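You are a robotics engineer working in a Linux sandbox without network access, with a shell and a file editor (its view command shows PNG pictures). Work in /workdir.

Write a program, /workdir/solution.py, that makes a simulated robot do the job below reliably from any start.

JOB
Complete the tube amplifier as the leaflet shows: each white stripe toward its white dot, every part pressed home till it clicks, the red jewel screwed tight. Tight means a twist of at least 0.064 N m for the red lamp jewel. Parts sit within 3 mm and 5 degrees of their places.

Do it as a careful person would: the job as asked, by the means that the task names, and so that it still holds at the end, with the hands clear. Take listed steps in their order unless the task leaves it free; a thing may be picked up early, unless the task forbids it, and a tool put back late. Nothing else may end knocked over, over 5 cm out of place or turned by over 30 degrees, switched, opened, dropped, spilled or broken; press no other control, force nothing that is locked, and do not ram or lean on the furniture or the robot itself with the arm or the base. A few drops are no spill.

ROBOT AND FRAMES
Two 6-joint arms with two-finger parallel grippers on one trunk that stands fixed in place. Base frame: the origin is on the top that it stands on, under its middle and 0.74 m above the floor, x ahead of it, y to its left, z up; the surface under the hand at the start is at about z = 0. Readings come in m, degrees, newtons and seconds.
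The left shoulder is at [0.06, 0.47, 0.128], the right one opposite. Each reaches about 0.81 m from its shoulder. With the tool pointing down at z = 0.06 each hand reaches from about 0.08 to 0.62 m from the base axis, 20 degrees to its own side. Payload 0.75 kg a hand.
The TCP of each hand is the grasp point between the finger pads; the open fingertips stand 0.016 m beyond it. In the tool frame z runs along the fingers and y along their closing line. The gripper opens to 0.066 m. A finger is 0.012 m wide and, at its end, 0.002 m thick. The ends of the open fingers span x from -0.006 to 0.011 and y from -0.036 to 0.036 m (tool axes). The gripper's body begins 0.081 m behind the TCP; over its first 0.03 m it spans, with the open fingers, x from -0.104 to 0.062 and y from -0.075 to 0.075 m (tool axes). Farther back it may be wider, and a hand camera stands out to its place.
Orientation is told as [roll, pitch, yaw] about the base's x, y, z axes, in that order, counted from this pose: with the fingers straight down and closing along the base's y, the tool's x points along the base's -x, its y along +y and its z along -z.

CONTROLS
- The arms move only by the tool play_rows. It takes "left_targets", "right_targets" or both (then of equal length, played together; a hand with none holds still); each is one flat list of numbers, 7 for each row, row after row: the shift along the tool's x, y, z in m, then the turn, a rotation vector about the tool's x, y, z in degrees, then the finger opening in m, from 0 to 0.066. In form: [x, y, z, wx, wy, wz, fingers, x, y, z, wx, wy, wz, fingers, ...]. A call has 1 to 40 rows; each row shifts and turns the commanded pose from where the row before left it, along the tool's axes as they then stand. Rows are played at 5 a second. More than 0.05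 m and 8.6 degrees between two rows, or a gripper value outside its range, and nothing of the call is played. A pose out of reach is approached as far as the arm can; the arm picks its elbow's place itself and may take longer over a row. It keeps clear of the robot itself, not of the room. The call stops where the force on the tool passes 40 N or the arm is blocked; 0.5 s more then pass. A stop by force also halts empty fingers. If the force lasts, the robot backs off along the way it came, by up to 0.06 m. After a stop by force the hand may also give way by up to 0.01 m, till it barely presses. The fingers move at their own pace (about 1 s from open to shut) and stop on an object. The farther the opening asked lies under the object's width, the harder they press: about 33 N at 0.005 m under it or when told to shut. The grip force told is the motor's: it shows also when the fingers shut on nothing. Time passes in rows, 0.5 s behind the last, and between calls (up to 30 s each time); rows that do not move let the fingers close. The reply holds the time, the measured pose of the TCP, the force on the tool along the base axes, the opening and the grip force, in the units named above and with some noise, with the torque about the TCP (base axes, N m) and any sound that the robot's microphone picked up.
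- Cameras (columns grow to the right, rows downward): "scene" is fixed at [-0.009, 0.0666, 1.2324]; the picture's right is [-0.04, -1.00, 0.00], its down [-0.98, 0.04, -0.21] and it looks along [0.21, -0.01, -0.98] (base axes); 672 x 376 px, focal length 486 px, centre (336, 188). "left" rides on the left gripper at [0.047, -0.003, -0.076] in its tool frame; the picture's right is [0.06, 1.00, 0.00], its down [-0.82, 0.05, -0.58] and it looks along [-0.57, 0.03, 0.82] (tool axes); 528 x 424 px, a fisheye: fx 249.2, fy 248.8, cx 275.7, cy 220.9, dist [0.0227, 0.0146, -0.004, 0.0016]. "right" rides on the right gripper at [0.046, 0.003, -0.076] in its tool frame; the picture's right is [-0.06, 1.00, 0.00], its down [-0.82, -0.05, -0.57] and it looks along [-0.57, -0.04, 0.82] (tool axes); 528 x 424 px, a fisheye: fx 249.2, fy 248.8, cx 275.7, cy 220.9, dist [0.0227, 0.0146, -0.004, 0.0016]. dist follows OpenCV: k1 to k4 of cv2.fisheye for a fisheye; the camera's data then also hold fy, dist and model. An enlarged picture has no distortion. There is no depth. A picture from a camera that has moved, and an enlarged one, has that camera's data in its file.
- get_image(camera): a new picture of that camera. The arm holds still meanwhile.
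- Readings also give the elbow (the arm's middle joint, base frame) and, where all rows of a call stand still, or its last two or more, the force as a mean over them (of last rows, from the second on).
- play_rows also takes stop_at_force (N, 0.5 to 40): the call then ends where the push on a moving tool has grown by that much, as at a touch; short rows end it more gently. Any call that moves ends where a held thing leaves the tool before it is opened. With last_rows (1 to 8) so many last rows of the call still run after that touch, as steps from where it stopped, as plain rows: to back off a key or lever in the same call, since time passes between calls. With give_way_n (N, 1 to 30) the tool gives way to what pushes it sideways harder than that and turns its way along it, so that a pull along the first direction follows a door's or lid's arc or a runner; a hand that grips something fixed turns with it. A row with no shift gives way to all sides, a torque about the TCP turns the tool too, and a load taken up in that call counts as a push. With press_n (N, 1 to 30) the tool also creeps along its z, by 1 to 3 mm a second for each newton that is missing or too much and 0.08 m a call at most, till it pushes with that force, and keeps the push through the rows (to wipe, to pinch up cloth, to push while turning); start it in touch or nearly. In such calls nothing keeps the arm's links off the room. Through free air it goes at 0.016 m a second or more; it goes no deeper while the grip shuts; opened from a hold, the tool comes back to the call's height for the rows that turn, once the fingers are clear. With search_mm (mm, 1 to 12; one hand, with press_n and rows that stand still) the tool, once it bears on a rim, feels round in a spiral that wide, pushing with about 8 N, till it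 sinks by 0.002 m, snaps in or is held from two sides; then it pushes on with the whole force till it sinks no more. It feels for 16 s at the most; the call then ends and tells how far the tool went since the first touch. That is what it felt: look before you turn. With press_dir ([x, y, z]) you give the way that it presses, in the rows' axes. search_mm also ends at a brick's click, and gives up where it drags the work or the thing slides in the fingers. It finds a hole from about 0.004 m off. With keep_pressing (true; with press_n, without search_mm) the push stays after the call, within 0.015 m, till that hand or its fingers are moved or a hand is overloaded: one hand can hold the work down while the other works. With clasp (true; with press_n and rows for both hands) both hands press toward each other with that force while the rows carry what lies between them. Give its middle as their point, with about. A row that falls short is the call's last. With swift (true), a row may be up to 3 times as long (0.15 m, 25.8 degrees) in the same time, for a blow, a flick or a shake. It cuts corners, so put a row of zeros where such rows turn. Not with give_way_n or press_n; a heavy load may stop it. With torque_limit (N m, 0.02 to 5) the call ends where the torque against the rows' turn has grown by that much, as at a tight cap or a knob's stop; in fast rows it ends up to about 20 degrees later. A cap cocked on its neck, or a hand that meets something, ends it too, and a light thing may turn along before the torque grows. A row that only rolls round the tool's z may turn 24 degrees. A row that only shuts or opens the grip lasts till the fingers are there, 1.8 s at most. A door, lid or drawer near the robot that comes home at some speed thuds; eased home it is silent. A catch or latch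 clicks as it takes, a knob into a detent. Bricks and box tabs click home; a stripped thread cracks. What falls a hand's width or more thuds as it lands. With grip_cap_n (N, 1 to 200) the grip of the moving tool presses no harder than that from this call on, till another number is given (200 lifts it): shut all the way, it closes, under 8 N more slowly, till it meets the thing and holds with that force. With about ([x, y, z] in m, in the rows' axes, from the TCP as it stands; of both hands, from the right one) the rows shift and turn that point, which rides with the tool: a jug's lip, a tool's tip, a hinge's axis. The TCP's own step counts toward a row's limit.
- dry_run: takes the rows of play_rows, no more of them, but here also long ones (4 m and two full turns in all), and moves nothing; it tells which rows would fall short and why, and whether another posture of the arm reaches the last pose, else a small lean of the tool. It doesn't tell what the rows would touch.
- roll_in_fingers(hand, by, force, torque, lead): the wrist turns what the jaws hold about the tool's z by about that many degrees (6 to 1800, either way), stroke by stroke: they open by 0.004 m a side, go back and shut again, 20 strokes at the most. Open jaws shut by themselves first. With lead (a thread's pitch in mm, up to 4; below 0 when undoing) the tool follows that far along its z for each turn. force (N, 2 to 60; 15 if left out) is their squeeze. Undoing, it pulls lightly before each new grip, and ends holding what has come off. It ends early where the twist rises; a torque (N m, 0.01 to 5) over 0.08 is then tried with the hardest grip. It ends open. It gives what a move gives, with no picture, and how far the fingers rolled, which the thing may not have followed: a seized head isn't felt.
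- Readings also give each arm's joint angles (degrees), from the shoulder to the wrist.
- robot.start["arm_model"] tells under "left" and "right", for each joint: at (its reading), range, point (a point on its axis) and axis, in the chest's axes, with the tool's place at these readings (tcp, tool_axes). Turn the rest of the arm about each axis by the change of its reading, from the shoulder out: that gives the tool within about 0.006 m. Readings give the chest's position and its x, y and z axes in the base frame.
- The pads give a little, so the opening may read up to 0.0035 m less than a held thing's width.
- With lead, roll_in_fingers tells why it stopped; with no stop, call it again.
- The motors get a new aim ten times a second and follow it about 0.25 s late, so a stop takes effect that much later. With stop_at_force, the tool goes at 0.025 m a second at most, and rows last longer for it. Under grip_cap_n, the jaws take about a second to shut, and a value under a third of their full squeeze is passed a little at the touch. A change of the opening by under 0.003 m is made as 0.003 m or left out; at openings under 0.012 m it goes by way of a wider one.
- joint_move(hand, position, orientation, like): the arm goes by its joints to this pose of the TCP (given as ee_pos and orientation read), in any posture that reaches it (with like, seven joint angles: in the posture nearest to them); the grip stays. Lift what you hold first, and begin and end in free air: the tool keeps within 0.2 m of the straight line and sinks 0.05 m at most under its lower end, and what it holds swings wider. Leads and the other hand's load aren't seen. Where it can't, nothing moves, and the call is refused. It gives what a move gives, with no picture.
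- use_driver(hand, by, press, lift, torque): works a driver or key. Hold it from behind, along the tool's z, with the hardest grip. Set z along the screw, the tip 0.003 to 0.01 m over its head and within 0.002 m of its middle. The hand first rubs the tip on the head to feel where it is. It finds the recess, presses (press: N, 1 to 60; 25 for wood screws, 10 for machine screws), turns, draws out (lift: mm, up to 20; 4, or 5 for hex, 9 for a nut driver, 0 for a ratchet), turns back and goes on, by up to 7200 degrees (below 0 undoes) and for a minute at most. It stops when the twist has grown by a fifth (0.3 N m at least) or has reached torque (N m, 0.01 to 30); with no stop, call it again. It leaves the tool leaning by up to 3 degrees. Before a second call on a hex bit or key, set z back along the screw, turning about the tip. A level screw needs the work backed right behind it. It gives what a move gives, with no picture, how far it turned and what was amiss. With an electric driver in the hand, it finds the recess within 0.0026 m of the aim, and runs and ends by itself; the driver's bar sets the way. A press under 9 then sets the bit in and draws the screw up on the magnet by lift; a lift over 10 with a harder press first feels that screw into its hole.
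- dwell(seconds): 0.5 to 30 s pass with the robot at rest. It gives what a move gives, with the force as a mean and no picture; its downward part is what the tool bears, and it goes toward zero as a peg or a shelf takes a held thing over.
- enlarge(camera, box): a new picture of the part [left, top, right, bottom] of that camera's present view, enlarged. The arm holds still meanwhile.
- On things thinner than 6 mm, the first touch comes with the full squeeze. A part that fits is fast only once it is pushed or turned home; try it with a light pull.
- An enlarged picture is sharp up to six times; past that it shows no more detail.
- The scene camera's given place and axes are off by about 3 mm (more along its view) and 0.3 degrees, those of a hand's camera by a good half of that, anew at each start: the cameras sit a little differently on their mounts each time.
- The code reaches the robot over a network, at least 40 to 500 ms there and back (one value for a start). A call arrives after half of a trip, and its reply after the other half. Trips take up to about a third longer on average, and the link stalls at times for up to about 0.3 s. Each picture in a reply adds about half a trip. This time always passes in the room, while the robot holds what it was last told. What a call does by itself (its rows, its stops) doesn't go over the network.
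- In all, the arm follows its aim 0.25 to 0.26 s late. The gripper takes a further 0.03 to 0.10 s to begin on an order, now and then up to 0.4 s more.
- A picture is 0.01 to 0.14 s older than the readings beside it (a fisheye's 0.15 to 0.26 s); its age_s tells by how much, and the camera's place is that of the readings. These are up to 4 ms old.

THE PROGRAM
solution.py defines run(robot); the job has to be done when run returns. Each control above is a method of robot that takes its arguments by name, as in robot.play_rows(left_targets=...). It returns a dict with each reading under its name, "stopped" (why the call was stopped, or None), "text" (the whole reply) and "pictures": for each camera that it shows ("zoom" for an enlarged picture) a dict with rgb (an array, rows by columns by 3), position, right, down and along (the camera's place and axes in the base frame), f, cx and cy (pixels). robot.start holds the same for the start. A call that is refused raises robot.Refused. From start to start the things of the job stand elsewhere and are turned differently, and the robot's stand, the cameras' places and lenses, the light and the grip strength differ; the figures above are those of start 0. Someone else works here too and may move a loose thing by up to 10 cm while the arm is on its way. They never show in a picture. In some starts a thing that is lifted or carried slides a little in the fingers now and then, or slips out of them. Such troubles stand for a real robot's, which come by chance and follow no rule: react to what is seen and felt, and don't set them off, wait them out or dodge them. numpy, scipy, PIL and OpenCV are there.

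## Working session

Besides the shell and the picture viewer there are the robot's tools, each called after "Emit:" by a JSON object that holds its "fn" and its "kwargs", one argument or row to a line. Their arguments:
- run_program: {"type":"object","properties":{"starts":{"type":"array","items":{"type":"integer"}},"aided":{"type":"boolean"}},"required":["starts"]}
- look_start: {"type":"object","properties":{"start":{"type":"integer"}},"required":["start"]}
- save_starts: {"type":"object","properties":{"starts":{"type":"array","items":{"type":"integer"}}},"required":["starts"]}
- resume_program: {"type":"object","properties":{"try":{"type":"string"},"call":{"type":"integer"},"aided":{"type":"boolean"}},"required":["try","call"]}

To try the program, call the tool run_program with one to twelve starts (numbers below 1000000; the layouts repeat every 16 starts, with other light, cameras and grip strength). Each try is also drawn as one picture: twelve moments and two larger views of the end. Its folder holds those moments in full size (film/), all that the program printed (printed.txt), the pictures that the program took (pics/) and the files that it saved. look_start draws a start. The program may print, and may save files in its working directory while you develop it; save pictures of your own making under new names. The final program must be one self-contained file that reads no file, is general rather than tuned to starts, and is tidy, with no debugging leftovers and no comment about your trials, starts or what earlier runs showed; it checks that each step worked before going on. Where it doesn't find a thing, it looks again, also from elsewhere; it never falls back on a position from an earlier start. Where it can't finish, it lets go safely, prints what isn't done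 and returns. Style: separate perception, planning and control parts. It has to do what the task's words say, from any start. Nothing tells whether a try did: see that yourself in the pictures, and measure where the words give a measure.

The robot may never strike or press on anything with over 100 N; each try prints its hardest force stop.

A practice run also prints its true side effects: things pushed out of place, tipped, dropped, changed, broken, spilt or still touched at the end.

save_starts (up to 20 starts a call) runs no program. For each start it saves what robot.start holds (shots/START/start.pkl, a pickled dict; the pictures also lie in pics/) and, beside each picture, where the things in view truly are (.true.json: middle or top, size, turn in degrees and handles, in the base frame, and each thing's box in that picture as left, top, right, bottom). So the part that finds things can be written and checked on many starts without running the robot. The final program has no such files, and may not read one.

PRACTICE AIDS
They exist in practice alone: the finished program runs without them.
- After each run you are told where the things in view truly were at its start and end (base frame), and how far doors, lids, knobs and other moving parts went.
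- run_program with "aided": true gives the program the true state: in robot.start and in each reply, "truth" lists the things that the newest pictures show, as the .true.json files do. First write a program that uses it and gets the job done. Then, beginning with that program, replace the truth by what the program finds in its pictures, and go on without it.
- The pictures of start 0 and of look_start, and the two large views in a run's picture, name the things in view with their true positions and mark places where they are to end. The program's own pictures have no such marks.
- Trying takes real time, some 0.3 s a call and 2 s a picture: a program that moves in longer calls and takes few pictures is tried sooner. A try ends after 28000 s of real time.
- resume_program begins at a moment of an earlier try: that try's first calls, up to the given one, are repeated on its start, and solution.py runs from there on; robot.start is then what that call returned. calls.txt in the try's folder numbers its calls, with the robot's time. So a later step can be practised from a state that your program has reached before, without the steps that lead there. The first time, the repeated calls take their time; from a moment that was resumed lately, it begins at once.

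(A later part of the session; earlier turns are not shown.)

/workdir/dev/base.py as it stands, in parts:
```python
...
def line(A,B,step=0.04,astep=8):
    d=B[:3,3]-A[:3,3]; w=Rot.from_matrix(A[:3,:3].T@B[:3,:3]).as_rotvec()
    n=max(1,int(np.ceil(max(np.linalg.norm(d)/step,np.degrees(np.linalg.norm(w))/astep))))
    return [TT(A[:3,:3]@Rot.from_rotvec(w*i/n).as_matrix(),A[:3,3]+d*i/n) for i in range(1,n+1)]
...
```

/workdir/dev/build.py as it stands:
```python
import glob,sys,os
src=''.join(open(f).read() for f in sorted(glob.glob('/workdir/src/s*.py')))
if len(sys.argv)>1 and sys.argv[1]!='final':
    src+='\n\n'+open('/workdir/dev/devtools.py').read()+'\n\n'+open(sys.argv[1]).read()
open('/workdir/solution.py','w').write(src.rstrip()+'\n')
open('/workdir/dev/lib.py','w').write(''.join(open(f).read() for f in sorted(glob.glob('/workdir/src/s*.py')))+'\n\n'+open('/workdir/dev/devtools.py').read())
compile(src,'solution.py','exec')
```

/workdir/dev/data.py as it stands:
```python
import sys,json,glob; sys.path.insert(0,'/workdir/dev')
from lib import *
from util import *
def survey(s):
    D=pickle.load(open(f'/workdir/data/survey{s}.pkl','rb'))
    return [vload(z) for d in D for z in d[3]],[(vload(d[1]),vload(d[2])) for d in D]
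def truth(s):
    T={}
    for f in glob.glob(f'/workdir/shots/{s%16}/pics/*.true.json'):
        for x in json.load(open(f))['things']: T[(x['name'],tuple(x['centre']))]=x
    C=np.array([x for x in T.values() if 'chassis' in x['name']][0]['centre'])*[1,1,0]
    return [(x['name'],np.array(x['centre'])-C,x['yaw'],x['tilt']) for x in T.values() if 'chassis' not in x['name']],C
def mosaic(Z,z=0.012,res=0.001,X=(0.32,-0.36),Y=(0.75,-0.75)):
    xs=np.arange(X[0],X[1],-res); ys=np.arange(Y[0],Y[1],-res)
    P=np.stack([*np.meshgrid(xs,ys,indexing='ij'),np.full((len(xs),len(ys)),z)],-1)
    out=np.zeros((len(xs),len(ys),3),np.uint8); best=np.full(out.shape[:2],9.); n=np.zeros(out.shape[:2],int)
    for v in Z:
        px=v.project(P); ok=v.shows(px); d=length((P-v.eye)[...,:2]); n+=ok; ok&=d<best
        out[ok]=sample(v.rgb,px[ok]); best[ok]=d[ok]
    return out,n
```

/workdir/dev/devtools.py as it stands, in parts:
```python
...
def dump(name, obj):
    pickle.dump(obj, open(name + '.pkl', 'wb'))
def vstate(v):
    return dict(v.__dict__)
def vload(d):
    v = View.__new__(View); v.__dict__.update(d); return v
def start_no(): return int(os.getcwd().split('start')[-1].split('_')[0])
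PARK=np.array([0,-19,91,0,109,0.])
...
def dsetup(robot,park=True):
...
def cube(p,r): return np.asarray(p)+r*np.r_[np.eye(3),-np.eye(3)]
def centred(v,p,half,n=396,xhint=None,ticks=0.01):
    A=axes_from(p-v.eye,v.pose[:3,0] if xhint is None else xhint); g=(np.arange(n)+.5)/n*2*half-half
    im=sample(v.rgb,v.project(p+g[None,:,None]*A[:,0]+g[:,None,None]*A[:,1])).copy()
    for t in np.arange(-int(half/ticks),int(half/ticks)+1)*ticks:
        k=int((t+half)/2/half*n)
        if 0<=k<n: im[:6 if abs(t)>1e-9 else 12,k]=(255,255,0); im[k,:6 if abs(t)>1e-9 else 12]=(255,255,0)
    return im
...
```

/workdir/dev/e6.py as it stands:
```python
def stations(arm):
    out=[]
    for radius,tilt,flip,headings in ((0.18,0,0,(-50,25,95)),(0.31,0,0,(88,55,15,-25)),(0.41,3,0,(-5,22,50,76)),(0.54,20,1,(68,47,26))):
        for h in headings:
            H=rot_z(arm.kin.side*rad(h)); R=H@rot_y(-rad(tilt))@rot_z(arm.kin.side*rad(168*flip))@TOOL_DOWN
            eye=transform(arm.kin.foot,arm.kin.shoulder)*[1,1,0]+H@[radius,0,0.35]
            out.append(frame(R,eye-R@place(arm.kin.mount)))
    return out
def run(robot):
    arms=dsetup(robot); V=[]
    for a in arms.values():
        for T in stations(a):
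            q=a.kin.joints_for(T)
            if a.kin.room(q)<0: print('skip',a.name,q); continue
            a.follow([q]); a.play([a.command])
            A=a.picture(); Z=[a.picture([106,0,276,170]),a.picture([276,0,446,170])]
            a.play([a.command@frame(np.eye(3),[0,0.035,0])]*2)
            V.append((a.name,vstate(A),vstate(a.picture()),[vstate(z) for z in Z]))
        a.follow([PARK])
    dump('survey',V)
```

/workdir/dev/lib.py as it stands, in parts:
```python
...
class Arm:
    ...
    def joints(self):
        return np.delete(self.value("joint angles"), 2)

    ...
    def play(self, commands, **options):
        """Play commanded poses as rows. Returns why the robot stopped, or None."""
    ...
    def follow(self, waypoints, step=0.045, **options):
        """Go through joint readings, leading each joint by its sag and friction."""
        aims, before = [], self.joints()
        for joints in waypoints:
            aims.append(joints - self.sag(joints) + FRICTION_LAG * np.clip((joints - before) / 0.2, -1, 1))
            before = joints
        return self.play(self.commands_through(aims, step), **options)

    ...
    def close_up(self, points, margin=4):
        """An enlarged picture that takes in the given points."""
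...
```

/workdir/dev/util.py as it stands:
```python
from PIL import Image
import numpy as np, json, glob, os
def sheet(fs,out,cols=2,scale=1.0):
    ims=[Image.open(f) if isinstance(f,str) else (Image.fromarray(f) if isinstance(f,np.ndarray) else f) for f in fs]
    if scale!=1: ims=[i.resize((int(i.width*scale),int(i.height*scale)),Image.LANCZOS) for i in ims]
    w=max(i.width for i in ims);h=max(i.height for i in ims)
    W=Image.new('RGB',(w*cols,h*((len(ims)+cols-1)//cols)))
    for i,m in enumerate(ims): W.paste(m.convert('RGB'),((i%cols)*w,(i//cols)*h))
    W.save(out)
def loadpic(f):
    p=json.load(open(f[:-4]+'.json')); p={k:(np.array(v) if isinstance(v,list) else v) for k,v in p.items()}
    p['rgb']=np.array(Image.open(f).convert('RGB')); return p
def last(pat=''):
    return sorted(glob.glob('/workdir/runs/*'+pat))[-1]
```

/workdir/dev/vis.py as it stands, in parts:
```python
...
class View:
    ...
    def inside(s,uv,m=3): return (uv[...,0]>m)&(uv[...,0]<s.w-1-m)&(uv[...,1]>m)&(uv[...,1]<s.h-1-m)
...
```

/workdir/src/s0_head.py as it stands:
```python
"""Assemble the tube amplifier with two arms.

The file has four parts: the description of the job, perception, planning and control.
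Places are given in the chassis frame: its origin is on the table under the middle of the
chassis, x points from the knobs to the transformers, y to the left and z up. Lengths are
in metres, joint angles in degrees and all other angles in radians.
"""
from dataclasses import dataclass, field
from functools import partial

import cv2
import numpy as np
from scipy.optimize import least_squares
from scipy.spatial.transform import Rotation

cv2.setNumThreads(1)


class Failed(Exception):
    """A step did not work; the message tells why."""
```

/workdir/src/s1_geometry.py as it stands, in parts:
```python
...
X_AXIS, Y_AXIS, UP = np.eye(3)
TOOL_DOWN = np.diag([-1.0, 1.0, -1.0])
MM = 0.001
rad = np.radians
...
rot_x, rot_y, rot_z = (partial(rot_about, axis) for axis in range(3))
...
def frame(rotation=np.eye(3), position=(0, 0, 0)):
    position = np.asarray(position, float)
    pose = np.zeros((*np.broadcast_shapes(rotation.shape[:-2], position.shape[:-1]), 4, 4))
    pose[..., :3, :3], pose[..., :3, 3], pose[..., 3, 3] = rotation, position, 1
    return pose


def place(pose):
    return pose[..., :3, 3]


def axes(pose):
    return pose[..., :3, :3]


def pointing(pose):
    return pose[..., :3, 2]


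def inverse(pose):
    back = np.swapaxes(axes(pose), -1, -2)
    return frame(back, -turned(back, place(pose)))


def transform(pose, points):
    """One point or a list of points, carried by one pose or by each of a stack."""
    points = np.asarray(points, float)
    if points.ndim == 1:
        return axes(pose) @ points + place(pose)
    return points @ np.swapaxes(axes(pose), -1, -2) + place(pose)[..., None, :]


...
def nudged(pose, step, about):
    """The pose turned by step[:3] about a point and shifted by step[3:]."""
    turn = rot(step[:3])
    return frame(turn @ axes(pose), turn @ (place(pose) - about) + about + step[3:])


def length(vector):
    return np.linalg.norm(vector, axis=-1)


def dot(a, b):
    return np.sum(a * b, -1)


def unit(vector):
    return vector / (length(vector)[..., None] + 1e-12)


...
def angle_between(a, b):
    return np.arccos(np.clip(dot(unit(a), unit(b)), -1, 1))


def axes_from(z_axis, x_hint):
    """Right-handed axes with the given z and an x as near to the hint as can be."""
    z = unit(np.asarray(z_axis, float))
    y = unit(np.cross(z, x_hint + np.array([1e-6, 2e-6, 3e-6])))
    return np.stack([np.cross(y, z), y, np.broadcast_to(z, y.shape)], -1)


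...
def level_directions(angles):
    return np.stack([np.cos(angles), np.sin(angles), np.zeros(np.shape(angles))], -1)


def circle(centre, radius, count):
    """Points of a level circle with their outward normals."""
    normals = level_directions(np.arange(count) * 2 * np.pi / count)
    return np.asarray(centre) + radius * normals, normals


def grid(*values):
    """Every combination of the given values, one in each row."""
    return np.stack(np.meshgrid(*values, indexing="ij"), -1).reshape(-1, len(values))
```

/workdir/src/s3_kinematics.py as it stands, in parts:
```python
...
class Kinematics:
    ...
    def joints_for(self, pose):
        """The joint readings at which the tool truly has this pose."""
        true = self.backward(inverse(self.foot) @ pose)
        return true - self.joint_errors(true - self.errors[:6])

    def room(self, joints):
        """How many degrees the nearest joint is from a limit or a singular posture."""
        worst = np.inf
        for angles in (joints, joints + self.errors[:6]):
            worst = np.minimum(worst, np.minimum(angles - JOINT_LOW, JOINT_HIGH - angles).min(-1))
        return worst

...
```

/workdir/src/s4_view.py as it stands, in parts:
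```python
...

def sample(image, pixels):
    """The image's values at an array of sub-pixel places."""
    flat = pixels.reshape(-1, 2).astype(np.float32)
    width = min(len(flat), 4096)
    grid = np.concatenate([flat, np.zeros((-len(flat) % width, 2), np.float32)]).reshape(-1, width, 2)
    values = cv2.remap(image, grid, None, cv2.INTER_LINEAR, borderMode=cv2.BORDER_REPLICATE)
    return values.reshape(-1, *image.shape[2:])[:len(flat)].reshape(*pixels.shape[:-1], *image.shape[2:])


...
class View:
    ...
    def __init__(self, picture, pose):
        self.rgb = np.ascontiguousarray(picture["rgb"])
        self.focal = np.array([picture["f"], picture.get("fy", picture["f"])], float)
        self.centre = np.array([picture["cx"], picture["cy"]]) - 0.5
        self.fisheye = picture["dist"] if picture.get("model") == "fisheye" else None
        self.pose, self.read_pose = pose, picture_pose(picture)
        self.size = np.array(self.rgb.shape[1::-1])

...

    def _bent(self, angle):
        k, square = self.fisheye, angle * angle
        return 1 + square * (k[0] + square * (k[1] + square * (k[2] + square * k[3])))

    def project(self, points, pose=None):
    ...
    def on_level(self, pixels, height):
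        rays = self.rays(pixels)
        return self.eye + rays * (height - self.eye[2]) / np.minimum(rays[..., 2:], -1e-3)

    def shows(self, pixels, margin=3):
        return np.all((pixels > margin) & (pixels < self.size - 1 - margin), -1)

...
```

View /workdir/pics/a.png

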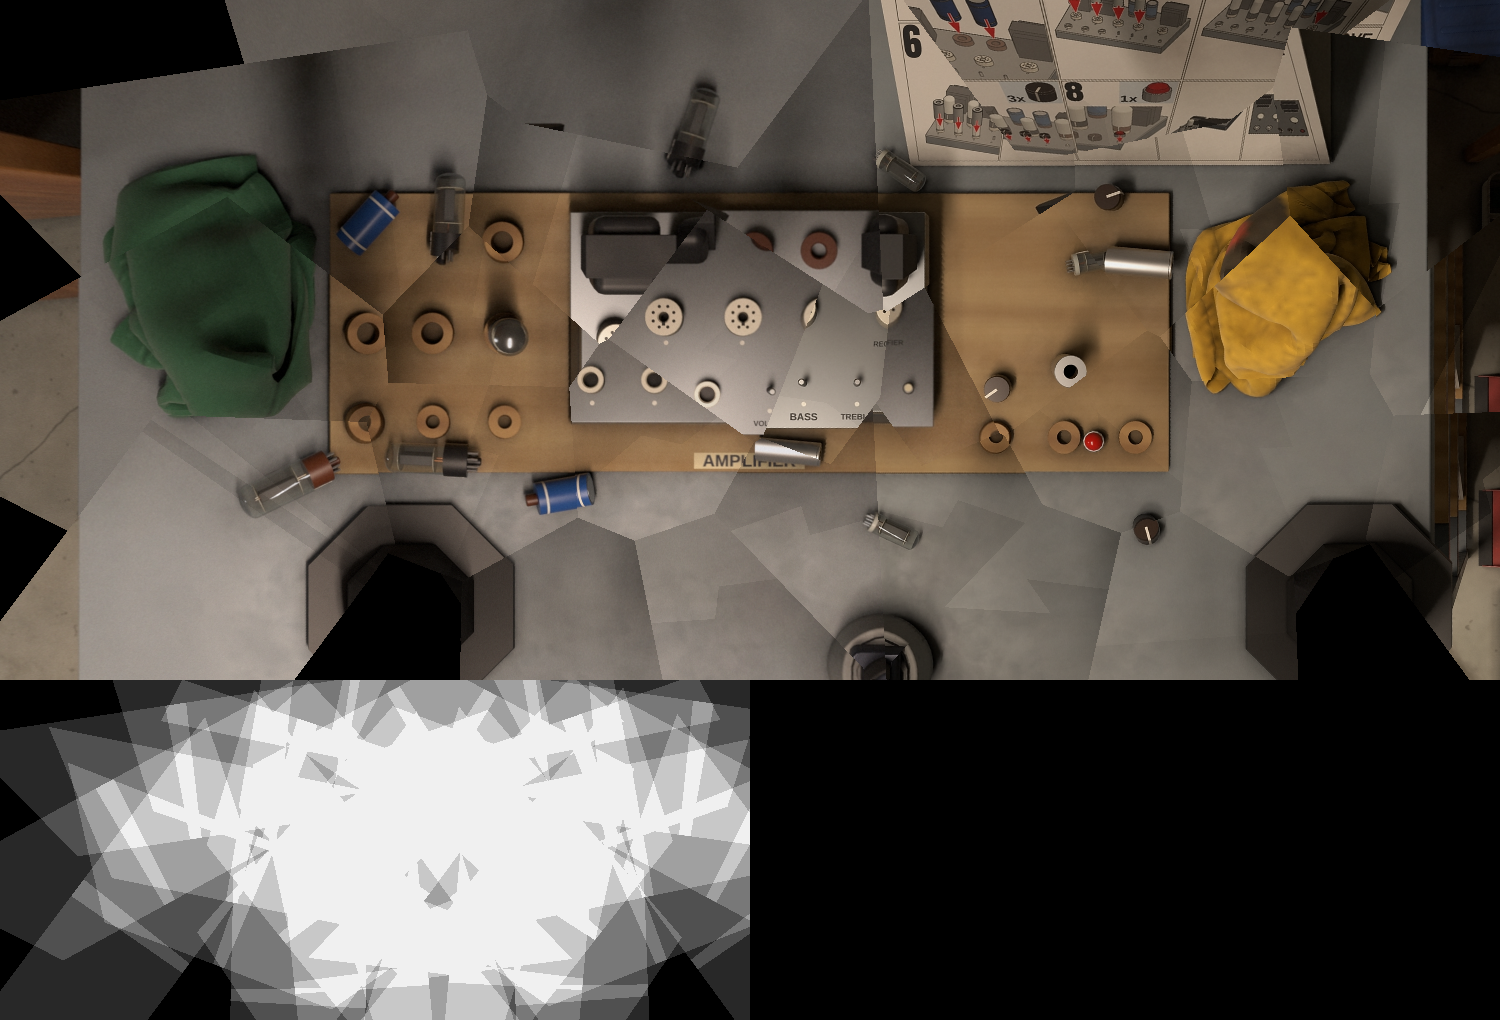

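```bash
cd /workdir; python3 - <<'E'
s=open('src/s0_head.py').read()
s=s.replace("from functools import partial\n","from functools import cached_property, partial\n").replace("from scipy.spatial.transform","from scipy.spatial import ConvexHull\nfrom scipy.spatial.transform")
open('src/s0_head.py','w').write(s)
s=open('src/s1_geometry.py').read()
s+='''class Solid:
    """A convex body, given by its corners."""

    def __init__(self, corners, planes=None):
        self.corners = np.asarray(corners, float)
        self.planes = np.unique(ConvexHull(self.corners).equations.round(7), axis=0) if planes is None else planes
        self.low, self.high = self.corners.min(0), self.corners.max(0)

    @staticmethod
    def box(xs, ys, zs):
        return Solid(grid(xs, ys, zs))

    @staticmethod
    def turned_on_lathe(profile, at=(0, 0), sides=16):
        """The body round an upright axis with the given (height, radius) corners."""
        return Solid(np.concatenate([circle((*at, z), r, sides)[0] for z, r in profile]))

    def moved(self, pose):
        normals = self.planes[:, :3] @ axes(pose).T
        return Solid(transform(pose, self.corners), np.c_[normals, self.planes[:, 3] - normals @ place(pose)])

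    def distance(self, points):
        """A lower bound of the points' distance; negative inside."""
        return (self.planes[:, :3] @ points.T + self.planes[:, 3:]).max(0)

    def hides(self, points, eye, margin=0.0):
        """Which points cannot be seen from the eye for this body, grown by the margin."""
        near = self.planes[:, :3] @ points.T + self.planes[:, 3:] - margin
        far = (self.planes[:, :3] @ eye + self.planes[:, 3] - margin)[:, None]
        crossing = near / np.where(near == far, 1e-12, near - far)
        enters = np.where(near > 0, np.where(far > 0, 2, crossing), 0).max(0)
        leaves = np.where((near <= 0) & (far > 0), crossing, 1).min(0)
        return enters < leaves


def hidden(solids, points, eye, margin=0.0):
    out = np.zeros(len(points), bool)
    for solid in solids:
        out |= solid.hides(points, eye, margin)
    return out


'''
open('src/s1_geometry.py','w').write(s)
E
cat > src/s2_job.py <<'E'
# ======================================================================================
# The job: the chassis and the parts
# ======================================================================================

BOARD_TOP, DECK = 0.009, 0.057
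DECK_MIDDLE = np.array([0.0, 0.0, DECK])
OCTAL_SOCKETS = [(-0.004, y) for y in (0.143, 0.077, 0.011, -0.055, -0.136)]
NOVAL_SOCKETS = [(-0.069, y) for y in (0.149, 0.095, 0.041)]
KNOB_SHAFTS = [(-0.066, y) for y in (-0.013, -0.059, -0.105)]
OCTAL_TOP, NOVAL_TOP = DECK + 0.0127, DECK + 0.007
WHITE_DOTS = ([(-0.025, y) for _, y in OCTAL_SOCKETS] + [(-0.088, y) for _, y in NOVAL_SOCKETS]
              + [(-0.084, y) for _, y in KNOB_SHAFTS])
CHASSIS = [Solid.box((-0.105, 0.105), (-0.18, 0.18), (0, DECK)),
           Solid.box((0.04, 0.1), (0.105, 0.175), (0, 0.129)),
           Solid.box((0.04, 0.1), (0.03, 0.1), (0, 0.129)),
           Solid.box((0.04, 0.1), (-0.17, -0.11), (0, 0.12))]


class Kind:
    """A kind of part: a body round its z axis, with z = 0 at the end that goes in first.

    Sizes are given in millimetres as (height, radius) pairs. `opaque` and `glass` are lists of
    convex outlines; `rims` are the circles that show as edges; `tints` tell the colour of
    stretches of the surface; `stripe` runs along the side that faces the part's x axis.
    """

    def __init__(self, name, opaque, glass=(), rims=(), tints=(), stripe=None):
        self.name = name
        self.outlines = [np.array(o) * MM for o in (*opaque, *glass)]
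        self.solids = [Solid.turned_on_lathe(o, sides=24) for o in self.outlines]
        self.opaque = self.solids[:len(opaque)]
        self.rims = np.array(rims) * MM
        self.tints = [(tint, np.array(line) * MM) for tint, line in tints]
        self.stripe = None if stripe is None else np.array(stripe) * MM
        self.height, self.radius = np.concatenate(self.outlines).max(0)
        self.middle = UP * self.height / 2


OCTAL_BASE = [[(1, 4), (11, 4)], [(11, 16), (34, 16)]]
CAPACITOR = Kind("blue capacitor", [[(1, 6), (11, 6)], [(11, 16), (67, 16)]],
                 rims=[(0, 5), (11, 16), (17.5, 16), (20, 16), (58, 16), (60.5, 16), (67, 16)],
                 tints=[("blue", [(23, 16), (55, 16)])])
POWER_TUBE = Kind("black power tube", OCTAL_BASE, [[(34, 14.75), (84, 14.75), (89, 12), (92, 6.5)]],
                  rims=[(11, 16), (34, 16), (44, 13), (79, 13)],
                  tints=[("dark", [(14, 16), (31, 16)])], stripe=[(12, 16), (33, 16)])
RECTIFIER = Kind("brown rectifier", OCTAL_BASE, [[(34, 17.5), (97, 17.5), (103, 14), (106, 8)]],
                 rims=[(11, 16), (34, 16), (46, 16), (91, 16)],
                 tints=[("brown", [(14, 16), (31, 16)])], stripe=[(12, 16), (33, 16)])
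SMALL_TUBE = Kind("small tube", [[(6, 10.5), (10, 10.5)]], [[(10, 10.4), (51, 10.4), (54.5, 8.5), (56.5, 4.5)]],
                  rims=[(6, 10.5), (10, 10.5), (19, 9), (45, 9)],
                  tints=[("pale", [(7.5, 10.5), (8.5, 10.5)])], stripe=[(11, 10.5), (28, 10.5)])
SHIELD = Kind("tube shield", [[(0, 13), (62, 13)]],
              rims=[(0, 13), (0, 11.3), (60, 13), (62, 13), (62, 5.75)])
KNOB = Kind("pointer knob", [[(0, 13), (16, 13), (19, 12.3)]], rims=[(0, 13), (19, 12.3)],
            tints=[("dark", [(3, 13), (15, 13)])], stripe=[(19, 2), (19, 12)])
JEWEL = Kind("red jewel", [[(0, 10), (9, 10)], [(9, 8.5), (12, 7.5), (15, 4)]], rims=[(0, 10), (9, 10), (9, 8.5)],
             tints=[("red", [(12, 7.5), (15, 4)])])
KINDS = [CAPACITOR, POWER_TUBE, RECTIFIER, SMALL_TUBE, SHIELD, KNOB, JEWEL]


E
python3 - <<'E'
s=open('/workdir/src/s4_view.py').read()
s=s.replace('''    def _bent(self''','''    @cached_property
    def edges(self):
        """Sharp edges as bytes: strength times cosine and sine of twice their direction."""
        tone = np.sqrt(self.rgb.astype(np.float32) + 8)
        tone = cv2.GaussianBlur(tone, (0, 0), 0.8) - cv2.GaussianBlur(tone, (0, 0), 4)
        dx, dy = cv2.Sobel(tone, -1, 1, 0), cv2.Sobel(tone, -1, 0, 1)
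        xx, yy, xy = (cv2.transform(product, np.ones((1, 3))) for product in (dx * dx, dy * dy, dx * dy))
        scale = 2.5 * cv2.GaussianBlur(xx + yy, (0, 0), 2.5) + EDGE_NOISE
        return (np.clip(np.dstack([yy - xx, -2 * xy]) / scale[..., None], -1, 1) * 127 + 128).astype(np.uint8)

    def edge_strength(self, pixels, directions):
        """How well an edge with the given direction in the picture shows, from -1 to 1."""
        (x, y), found = np.moveaxis(unit(directions), -1, 0), (sample(self.edges, pixels) - 128.0) / 127
        return found[..., 0] * (x * x - y * y) + found[..., 1] * 2 * x * y

    def _bent(self''')
s=s.replace('''def sample(image''','''EDGE_NOISE = 0.6


def sample(image''')
open('/workdir/src/s4_view.py','w').write(s)
E
cat > src/s5_parts.py <<'E'
# ======================================================================================
# Perception: the pose of one part
# ======================================================================================

def spread_along(line, spacing):
    """Evenly spaced points on a line of (height, radius) pairs, with its direction there."""
    points, directions = [], []
    for a, b in zip(line, line[1:]):
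        count = max(1, round(length(b - a) / spacing))
        points.append(a + (b - a) * (np.arange(count)[:, None] + 0.5) / count)
        directions.append(np.tile(unit(b - a), (count, 1)))
    return np.concatenate(points), np.concatenate(directions)


@cache
def edge_samples(kind, spacing):
    outline = [np.concatenate(x) for x in zip(*(spread_along(o, spacing) for o in kind.outlines))]
    rims = [circle(UP * z, r, round(2 * np.pi * r / spacing / 1.3)) for z, r in kind.rims]
    points, normals = (np.concatenate(x) for x in zip(*rims))
    return *outline, points, np.cross(UP, normals)


def part_edges(kind, pose, eye, spacing=2 * MM):
    """Points on the part's edges that show from the eye, with the edges' directions."""
    outline, slope, rim_points, rim_directions = edge_samples(kind, spacing)
    eye = transform(inverse(pose), eye)
    (z, r), (dz, dr) = outline.T, slope.T
    cosine = (r + dr / dz * (eye[2] - z)) / (np.hypot(eye[0], eye[1]) + 1e-9)
    grazed = np.abs(cosine) < 0.97
    z, r, dz, dr, swing = z[grazed], r[grazed], dz[grazed], dr[grazed], np.arccos(cosine[grazed])
    points, directions = [rim_points], [rim_directions]
    for side in (1, -1):
        out = level_directions(np.arctan2(eye[1], eye[0]) + side * swing)
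        points.append(out * r[:, None] + UP * z[:, None])
        directions.append(unit(np.cross(out * dz[:, None] - UP * dr[:, None], points[-1] - eye)))
    points, directions = np.concatenate(points), np.concatenate(directions)
    shown = ~hidden(kind.opaque, points, eye, -0.05 * MM)
    shown &= np.abs(dot(directions, unit(points - eye))) < 0.9
    return transform(pose, points[shown]), directions[shown] @ axes(pose).T


def edge_profiles(kind, pose, views, offsets):
    """For the part's edge points in all views: their place, their normal, the picture's edge
    strength at offsets along that normal, and the size of a pixel there."""
    found = []
    for view in views:
        points, directions = part_edges(kind, pose, view.eye)
        pixels = view.project(points)
        shown = view.shows(pixels) & ~hidden(view.blinds, points, view.eye, 0.5 * MM)
        points, directions, pixels = points[shown], directions[shown], pixels[shown]
        normals = unit(np.cross(directions, points - view.eye))
        across = (view.project(points + 1e-4 * normals) - pixels) * 1e4
        along = view.project(points + 1e-4 * directions) - pixels
        if len(points):
            strength = view.edge_strength(pixels[:, None] + across[:, None] * offsets[:, None], along[:, None])
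            found.append((points, normals, strength, 1 / length(across)))
    return [np.concatenate(x) for x in zip(*found)] if found else None


def fit_part(kind, pose, views, reach=4 * MM, doubt=None):
    """Move a part's pose till its edges lie on those of the pictures. The roll is kept.

    `doubt` is the covariance of the given pose: turn about the part's middle, then shift.
    """
    hold = np.linalg.inv(np.diag([0.3] * 3 + [0.01] * 3) ** 2 if doubt is None else doubt)
    moved = np.zeros(6)
    for width in np.geomspace(reach / 2, 0.25 * MM, 5):
        offsets = np.linspace(-2.5, 2.5, 41) * max(width, 0.5 * MM)
        profiles = edge_profiles(kind, pose, views, offsets)
        if profiles is None:
            break
        points, normals, strength, pixel = profiles
        middle, axis = transform(pose, kind.middle), pointing(pose)
        slopes = np.c_[np.cross(points - middle, normals), normals]
        slopes[:, :3] -= np.outer(slopes[:, :3] @ axis, axis)
        strength, step = np.maximum(strength, 0) ** 2, np.zeros(6)
        spread = np.hypot(width, pixel)
        for _ in range(6):
            near = np.exp(-0.5 * ((offsets - (slopes @ step)[:, None]) / spread[:, None]) ** 2)
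            votes = strength * near
            total = votes.sum(1)
            weight = total / (total + 0.02 * near.sum(1) + 1e-9) / (4 * spread) ** 2
            gaps = votes @ offsets / (total + 1e-9)
            step = np.linalg.solve(slopes.T @ (slopes * weight[:, None]) + hold,
                                   slopes.T @ (weight * gaps) - hold @ moved)
        step[:3] -= axis * (step[:3] @ axis)
        pose, moved = nudged(pose, step, middle), moved + step
    return pose


def edge_score(kind, pose, views):
    """The share of the part's edges that the pictures bear out."""
    profiles = edge_profiles(kind, pose, views, np.linspace(-0.6, 0.6, 9) * MM)
    return 0.0 if profiles is None else profiles[2].max(1).sum() / (len(profiles[2]) + 20)


E
sed -i 's/from functools import cached_property, partial/from functools import cache, cached_property, partial/' src/s0_head.py
sed -i 's/        self.size = np.array(self.rgb.shape\[1::-1\])/&\n        self.blinds = list(CHASSIS)/' src/s4_view.py
sed -i 's/v = View.__new__(View); v.__dict__.update(d); return v/v = View.__new__(View); v.blinds=list(CHASSIS); v.__dict__.update(d); return v/; s/    return dict(v.__dict__)/    return {k:x for k,x in v.__dict__.items() if k not in ("edges","blinds")}/' dev/devtools.py
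cat >> dev/data.py <<'E'
KN={'small tube':SMALL_TUBE,'blue capacitor':CAPACITOR,'black power tube':POWER_TUBE,'brown rectifier tube':RECTIFIER,'tube shield':SHIELD,'pointer knob':KNOB,'jewel':JEWEL}
def posed(k,c,axis): R=axes_from(axis,UP if abs(axis[2])<.9 else X_AXIS); return frame(R,c-R@k.middle)
def overlay(v,k,pose,half=None,n=396,pts=None):
    c=transform(pose,k.middle); half=half or max(k.height,2*k.radius)*0.6
    A=axes_from(c-v.eye,v.pose[:3,0]); im=centred(v,c,half,n)
    P=part_edges(k,pose,v.eye)[0] if pts is None else pts; P=P[~hidden(v.blinds,P,v.eye,.0005)]
    l=(P-v.eye)@A; uv=(l[:,:2]/l[:,2:]*length(c-v.eye)+half)/2/half*n-.5
    for u in uv: cv2.circle(im,(int(u[0]*16),int(u[1]*16)),10,(0,255,0),-1,cv2.LINE_AA,4)
    return im
E
python3 dev/build.py dev/e6.py; cat > dev/t1.py <<'E'
from data import *
V=pickle.load(open('/workdir/runs/008_start4/views.pkl','rb')); out=[]; ims=[]
Z,_=survey(4)
for i in range(0,len(V),2):
    n,p,_=V[i]
    if n not in KN: continue
    k=KN[n]; vs=[vload(V[i][2]),vload(V[i+1][2])]
    if k is JEWEL: p=np.array([*vs[0].on_level(np.argwhere((vs[0].rgb[...,0]>100)&(vs[0].rgb[...,1]<40)).mean(0)[::-1],0.012)[:2],0.0075])
    c=[posed(k,p,UP)]+([posed(k,p,level_directions(a)) for a in rad(np.arange(0,360,10))] if k.height>.03 else [])
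    t=time.time(); c=[fit_part(k,x,vs) for x in c]; sc=[edge_score(k,x,vs) for x in c]; b=int(np.argmax(sc))
    print(i,n,np.sort(sc)[::-1][:6].round(2),(transform(c[b],k.middle)-p)*1000,pointing(c[b]),(time.time()-t)/len(c))
    out.append((i,n,c[b])); ims.append(overlay(vs[0],k,c[b]))
pickle.dump(out,open('/workdir/data/poses8.pkl','wb'))
sheet(ims,'/workdir/pics/a.png',4)
E
cd dev; python3 t1.py
```

```text
0 small tube [0.66 0.65 0.65 0.65 0.58 0.52] [ 0.2299  1.579  -0.1184] [-0.4313  0.9022  0.0091] 0.01608706165004421
2 blue capacitor [0.9  0.9  0.9  0.9  0.53 0.53] [ 0.6654  0.7675 -1.3921] [-0.9551  0.2962  0.0048] 0.014387594686972129
4 blue capacitor [0.82 0.82 0.82 0.65 0.5  0.5 ] [ 0.0646  0.8146 -0.5901] [-0.9793 -0.2022  0.0122] 0.01458952233598039
6 brown rectifier tube [0.7  0.69 0.69 0.4  0.39 0.38] [ 0.0309  0.9101 -2.0589] [ 0.6777 -0.7326 -0.0633] 0.016892710247555294
8 black power tube [0.63 0.35 0.34 0.3  0.29 0.29] [ 1.0031  0.3437 -2.0797] [-0.0309  0.0105  0.9995] 0.01773093197796796
10 black power tube [0.69 0.69 0.68 0.36 0.36 0.36] [ 0.2993  0.8562 -2.2363] [-0.3767 -0.9248 -0.0531] 0.021064719638308964
12 black power tube [0.61 0.61 0.61 0.39 0.38 0.34] [-0.3247  1.1974 -0.1673] [ 0.1633 -0.9851 -0.0532] 0.02364998250394254
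14 black power tube [0.73 0.73 0.7  0.49 0.43 0.43] [ 0.7947  0.7468 -7.5912] [-0.9934 -0.1101 -0.0312] 0.023668682253038562
16 jewel [0.8] [ 1.9686 -1.4395  5.9218] [-0.0683 -0.0113  0.9976] 0.06444334983825684
26 small tube [0.67 0.66 0.66 0.66 0.49 0.46] [0.2177 0.533  1.6334] [ 0.9925  0.1162 -0.0379] 0.01897596668552708
28 small tube [0.63 0.63 0.63 0.62 0.61 0.48] [ 0.5085  0.2732 -0.4722] [-0.5969 -0.8021  0.0167] 0.01802033991427035
30 tube shield [0.77 0.77 0.77 0.76 0.64 0.63] [-0.3383  0.5526  1.2627] [ 0.9682 -0.2504  0.0005] 0.012520545237773174
32 tube shield [0.83 0.28 0.27 0.27 0.26 0.26] [-0.1489  0.7868  0.2276] [ 0.018  -0.005   0.9998] 0.012173446449073585
34 tube shield [0.78 0.78 0.78 0.67 0.67 0.66] [0.5539 0.0743 0.4906] [-0.9985 -0.0545 -0.0065] 0.012199434074195655
36 pointer knob [0.69] [ 0.4034  0.5911 -1.7135] [-0.0012  0.0176  0.9998] 0.04367804527282715
38 pointer knob [0.65] [0.6061 1.2115 0.8384] [0.0151 0.0066 0.9999] 0.043070077896118164
```

View /workdir/pics/a.png

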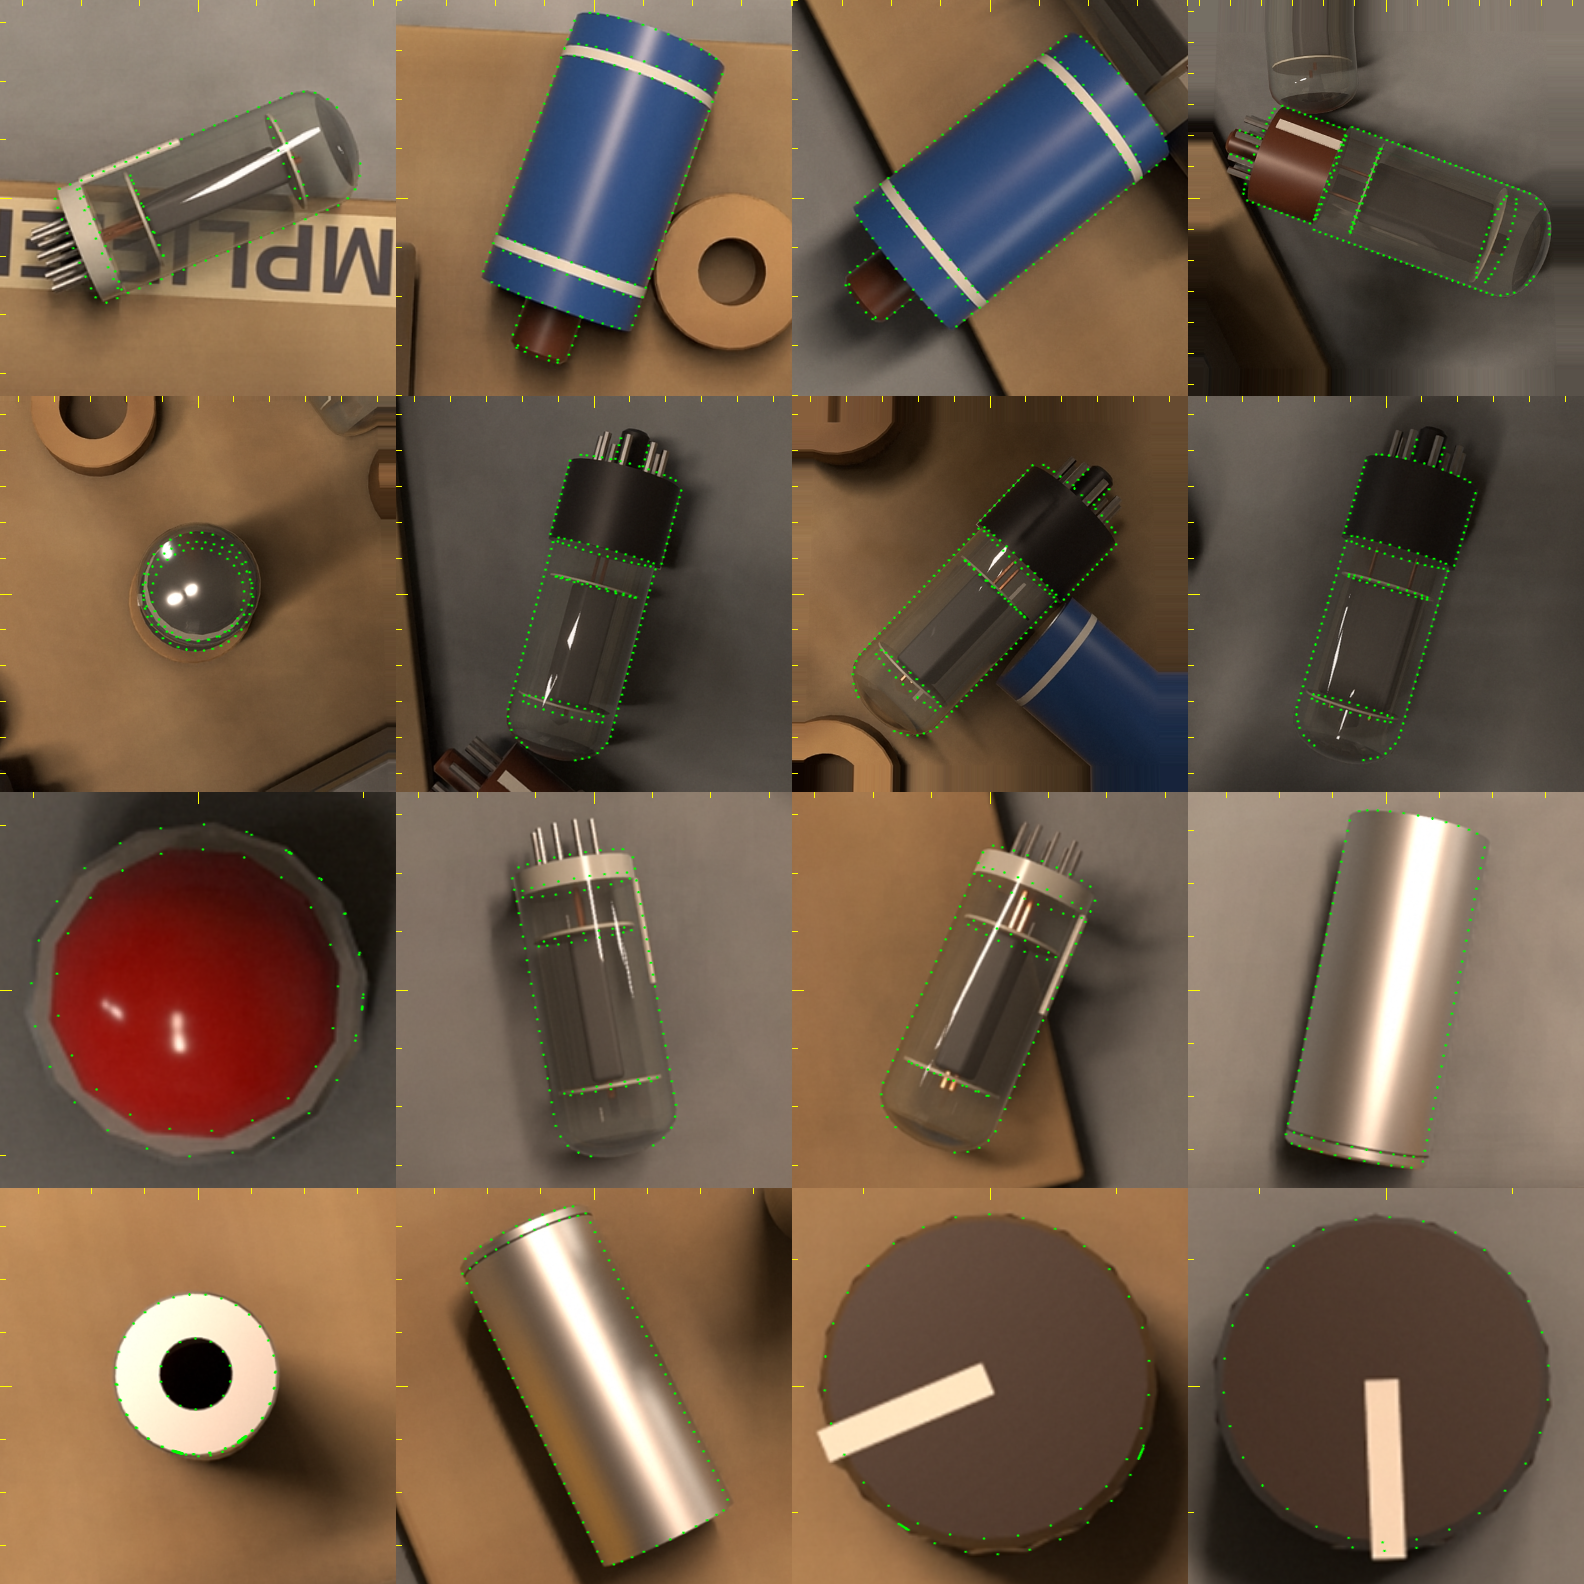

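```bash
cd /workdir; cat > dev/e7.py <<'E'
def dlook2(arm,pt,dist,prefer,minz):
    g=grid(rad(np.arange(-180,180,15)),rad(np.arange(0,100,8)),rad(np.arange(-180,180,20)))
    R=rot_z(g[:,0])@rot_y(g[:,1])@rot_z(g[:,2])@TOOL_DOWN; d=R@unit(np.array([-0.33,0,0.94]))
    T=frame(R,pt-d*dist-R@[0.047,0,-0.076]); q=arm.kin.joints_for(T)
    P=transform(T,np.r_[grid((-.125,.062),(-.075,.075),(-.16,-.08)),[[0,-.04,.016],[0,.04,.016]]])
    ok=(arm.kin.room(q)>0)&(P[...,2].min(1)>minz)&(P[...,0].max(1)<(0.2 if arm.name=='right' else .4))&(P[...,0].min(1)>-0.28)
    c=np.degrees(angle_between(d,np.array(prefer,float)))+0.03*np.abs(q-arm.joints()).max(1)+1e3*~ok
    b=np.argmin(c)
    if c[b]>500: return False
    mid=(q[b]+arm.joints())/2; mid[1]-=15; arm.follow([mid,q[b]]); arm.play([arm.command]); return True
def run(robot):
    arms=dsetup(robot); V=[]
    J=[('left','blue capacitor',[-0.116,0.216,0.025],.04,.12),('left','black power tube',[0.062,0.314,0.024],.052,.12),('left','brown rectifier tube',[0.17,0.162,0.017],.058,.15),('left','small tube',[-0.15,-0.003,0.019],.034,.1),
       ('left','capsock',[0.07,-0.011,0.065],.02,.14),('left','oct',[-0.004,0.077,0.065],.02,.12),('left','nov',[-0.069,0.095,0.06],.02,.1),('left','shaft',[-0.066,-0.013,0.065],.02,.1),('left','jewel',[0.2,-0.085,0.01],.025,.16),
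       ('right','small tube',[-0.139,-0.473,0.01],.034,.1),('right','tube shield',[-0.192,-0.261,0.013],.036,.1),('right','tube shield',[-0.047,-0.315,0.04],.036,.1),('right','pointer knob',[0.037,-0.265,0.019],.02,.1),('right','post',[-0.071,-0.157,0.065],.02,.1),('right','shaft3',[-0.066,-0.105,0.065],.02,.1)]
    for i,(an,n,p,h,mz) in enumerate(J):
        a=arms[an]; p=np.array(p); vs=[]
        if i and J[i-1][0]!=an: arms[J[i-1][0]].follow([PARK])
        for d in ([0,0,-1],[1,0,-.7],[0,1,-.7],[-1,0,-.7],[0,-1,-.7],[1,.6,-.3]):
            if dlook2(a,p,0.2 if n!='jewel' else .26,d,mz): vs.append(vstate(a.close_up(cube(p,h))))
        V.append((n,p,vs))
    dump('views',V)
E
python3 dev/build.py dev/e7.py
```

```text
(no output)
```

Emit:
{"fn": "run_program", "kwargs": {
  "starts": [4]
}}

```text
start 4: the program ran to its end; ended at 421 s after 257 calls; force stops 0; side effects: none; picture: runs/015_start4/film.png
truly, at the start (base frame, m): amplifier chassis middle [0.347, 0.13, 0.069], turned -90.0 degrees; small tube middle [0.197, 0.127, 0.019], turned 25.0 degrees; small tube middle [0.208, -0.343, 0.01], turned 7.0 degrees; small tube middle [0.466, -0.254, 0.019], turned 142.0 degrees; blue capacitor middle [0.231, 0.346, 0.025], turned 73.0 degrees; blue capacitor middle [0.459, 0.453, 0.025], turned 100.0 degrees; brown rectifier tube middle [0.517, 0.292, 0.017], turned -137.0 degrees; black power tube middle [0.335, 0.375, 0.058], turned -113.0 degrees; black power tube middle [0.527, 0.37, 0.015], turned -31.0 degrees; black power tube middle [0.409, 0.444, 0.024], turned 18.0 degrees; black power tube middle [0.56, 0.193, 0.015], turned -84.0 degrees; tube shield middle [0.155, -0.131, 0.013], turned 76.0 degrees; tube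 shield middle [0.3, -0.185, 0.04], turned -78.0 degrees; tube shield middle [0.319, -0.244, 0.022], turned -87.0 degrees; pointer knob middle [0.384, -0.135, 0.019], turned -61.0 degrees; pointer knob middle [0.152, -0.291, 0.01], turned 70.0 degrees
truly, at the end (base frame, m): amplifier chassis middle [0.347, 0.13, 0.069], turned -90.0 degrees; small tube middle [0.197, 0.127, 0.019], turned 25.0 degrees; small tube middle [0.208, -0.343, 0.01], turned 7.0 degrees; small tube middle [0.466, -0.254, 0.019], turned 142.0 degrees; blue capacitor middle [0.231, 0.346, 0.025], turned 73.0 degrees; blue capacitor middle [0.459, 0.453, 0.025], turned 100.0 degrees; brown rectifier tube middle [0.517, 0.292, 0.017], turned -137.0 degrees; black power tube middle [0.335, 0.375, 0.058], turned -113.0 degrees; black power tube middle [0.527, 0.37, 0.015], turned -31.0 degrees; black power tube middle [0.409, 0.444, 0.024], turned 18.0 degrees; black power tube middle [0.56, 0.193, 0.015], turned -84.0 degrees; tube shield middle [0.155, -0.131, 0.013], turned 76.0 degrees; tube shield middle [0.3, -0.185, 0.04], turned -78.0 degrees; tube shield middle [0.319, -0.244, 0.022], turned -87.0 degrees; pointer knob middle [0.384, -0.135, 0.019], turned -61.0 degrees; pointer knob middle [0.152, -0.291, 0.01], turned 70.0 degrees
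```

```bash
cd /workdir; cp runs/015_start4/views.pkl data/close4.pkl; cd dev; cat > t2.py <<'E'
from data import *
V=pickle.load(open('/workdir/data/close4.pkl','rb')); ims=[]
for n,p,vs in V:
    if n in('capsock','oct','nov','shaft','jewel','pointer knob','post'):
        vs=[vload(v) for v in vs]
        if n=='jewel': p=np.array([0.197,-0.08,0.008]); v=vs[0]; p=v.on_level(np.argwhere((v.rgb[...,0]>90)&(v.rgb[...,1]<35)).mean(0)[::-1],0.016)*[1,1,0]+[0,0,.01]; print(p)
        print(n,[round(float(np.degrees(angle_between(v.eye-p,UP)))) for v in vs])
        o=np.argsort([angle_between(v.eye-p,UP) for v in vs])
        for i in (o[0],o[-1]): ims.append(centred(vs[i],p,0.02,xhint=np.cross(p-vs[i].eye,UP) if i!=o[0] else -Y_AXIS,ticks=.005))
sheet(ims,'/workdir/pics/a.png',4)
E
python3 t2.py
```

```text
capsock [3, 44, 42, 33, 43, 44]
oct [4, 52, 51, 51, 51, 59]
nov [4, 44, 56, 53, 56, 57]
shaft [4, 52, 50, 48, 56, 56]
[ 0.2023 -0.0577  0.01  ]
jewel [2, 9, 3, 7, 7, 15]
pointer knob [3, 35, 35, 35, 34, 35]
post [3, 43, 55, 50, 26, 55]
```

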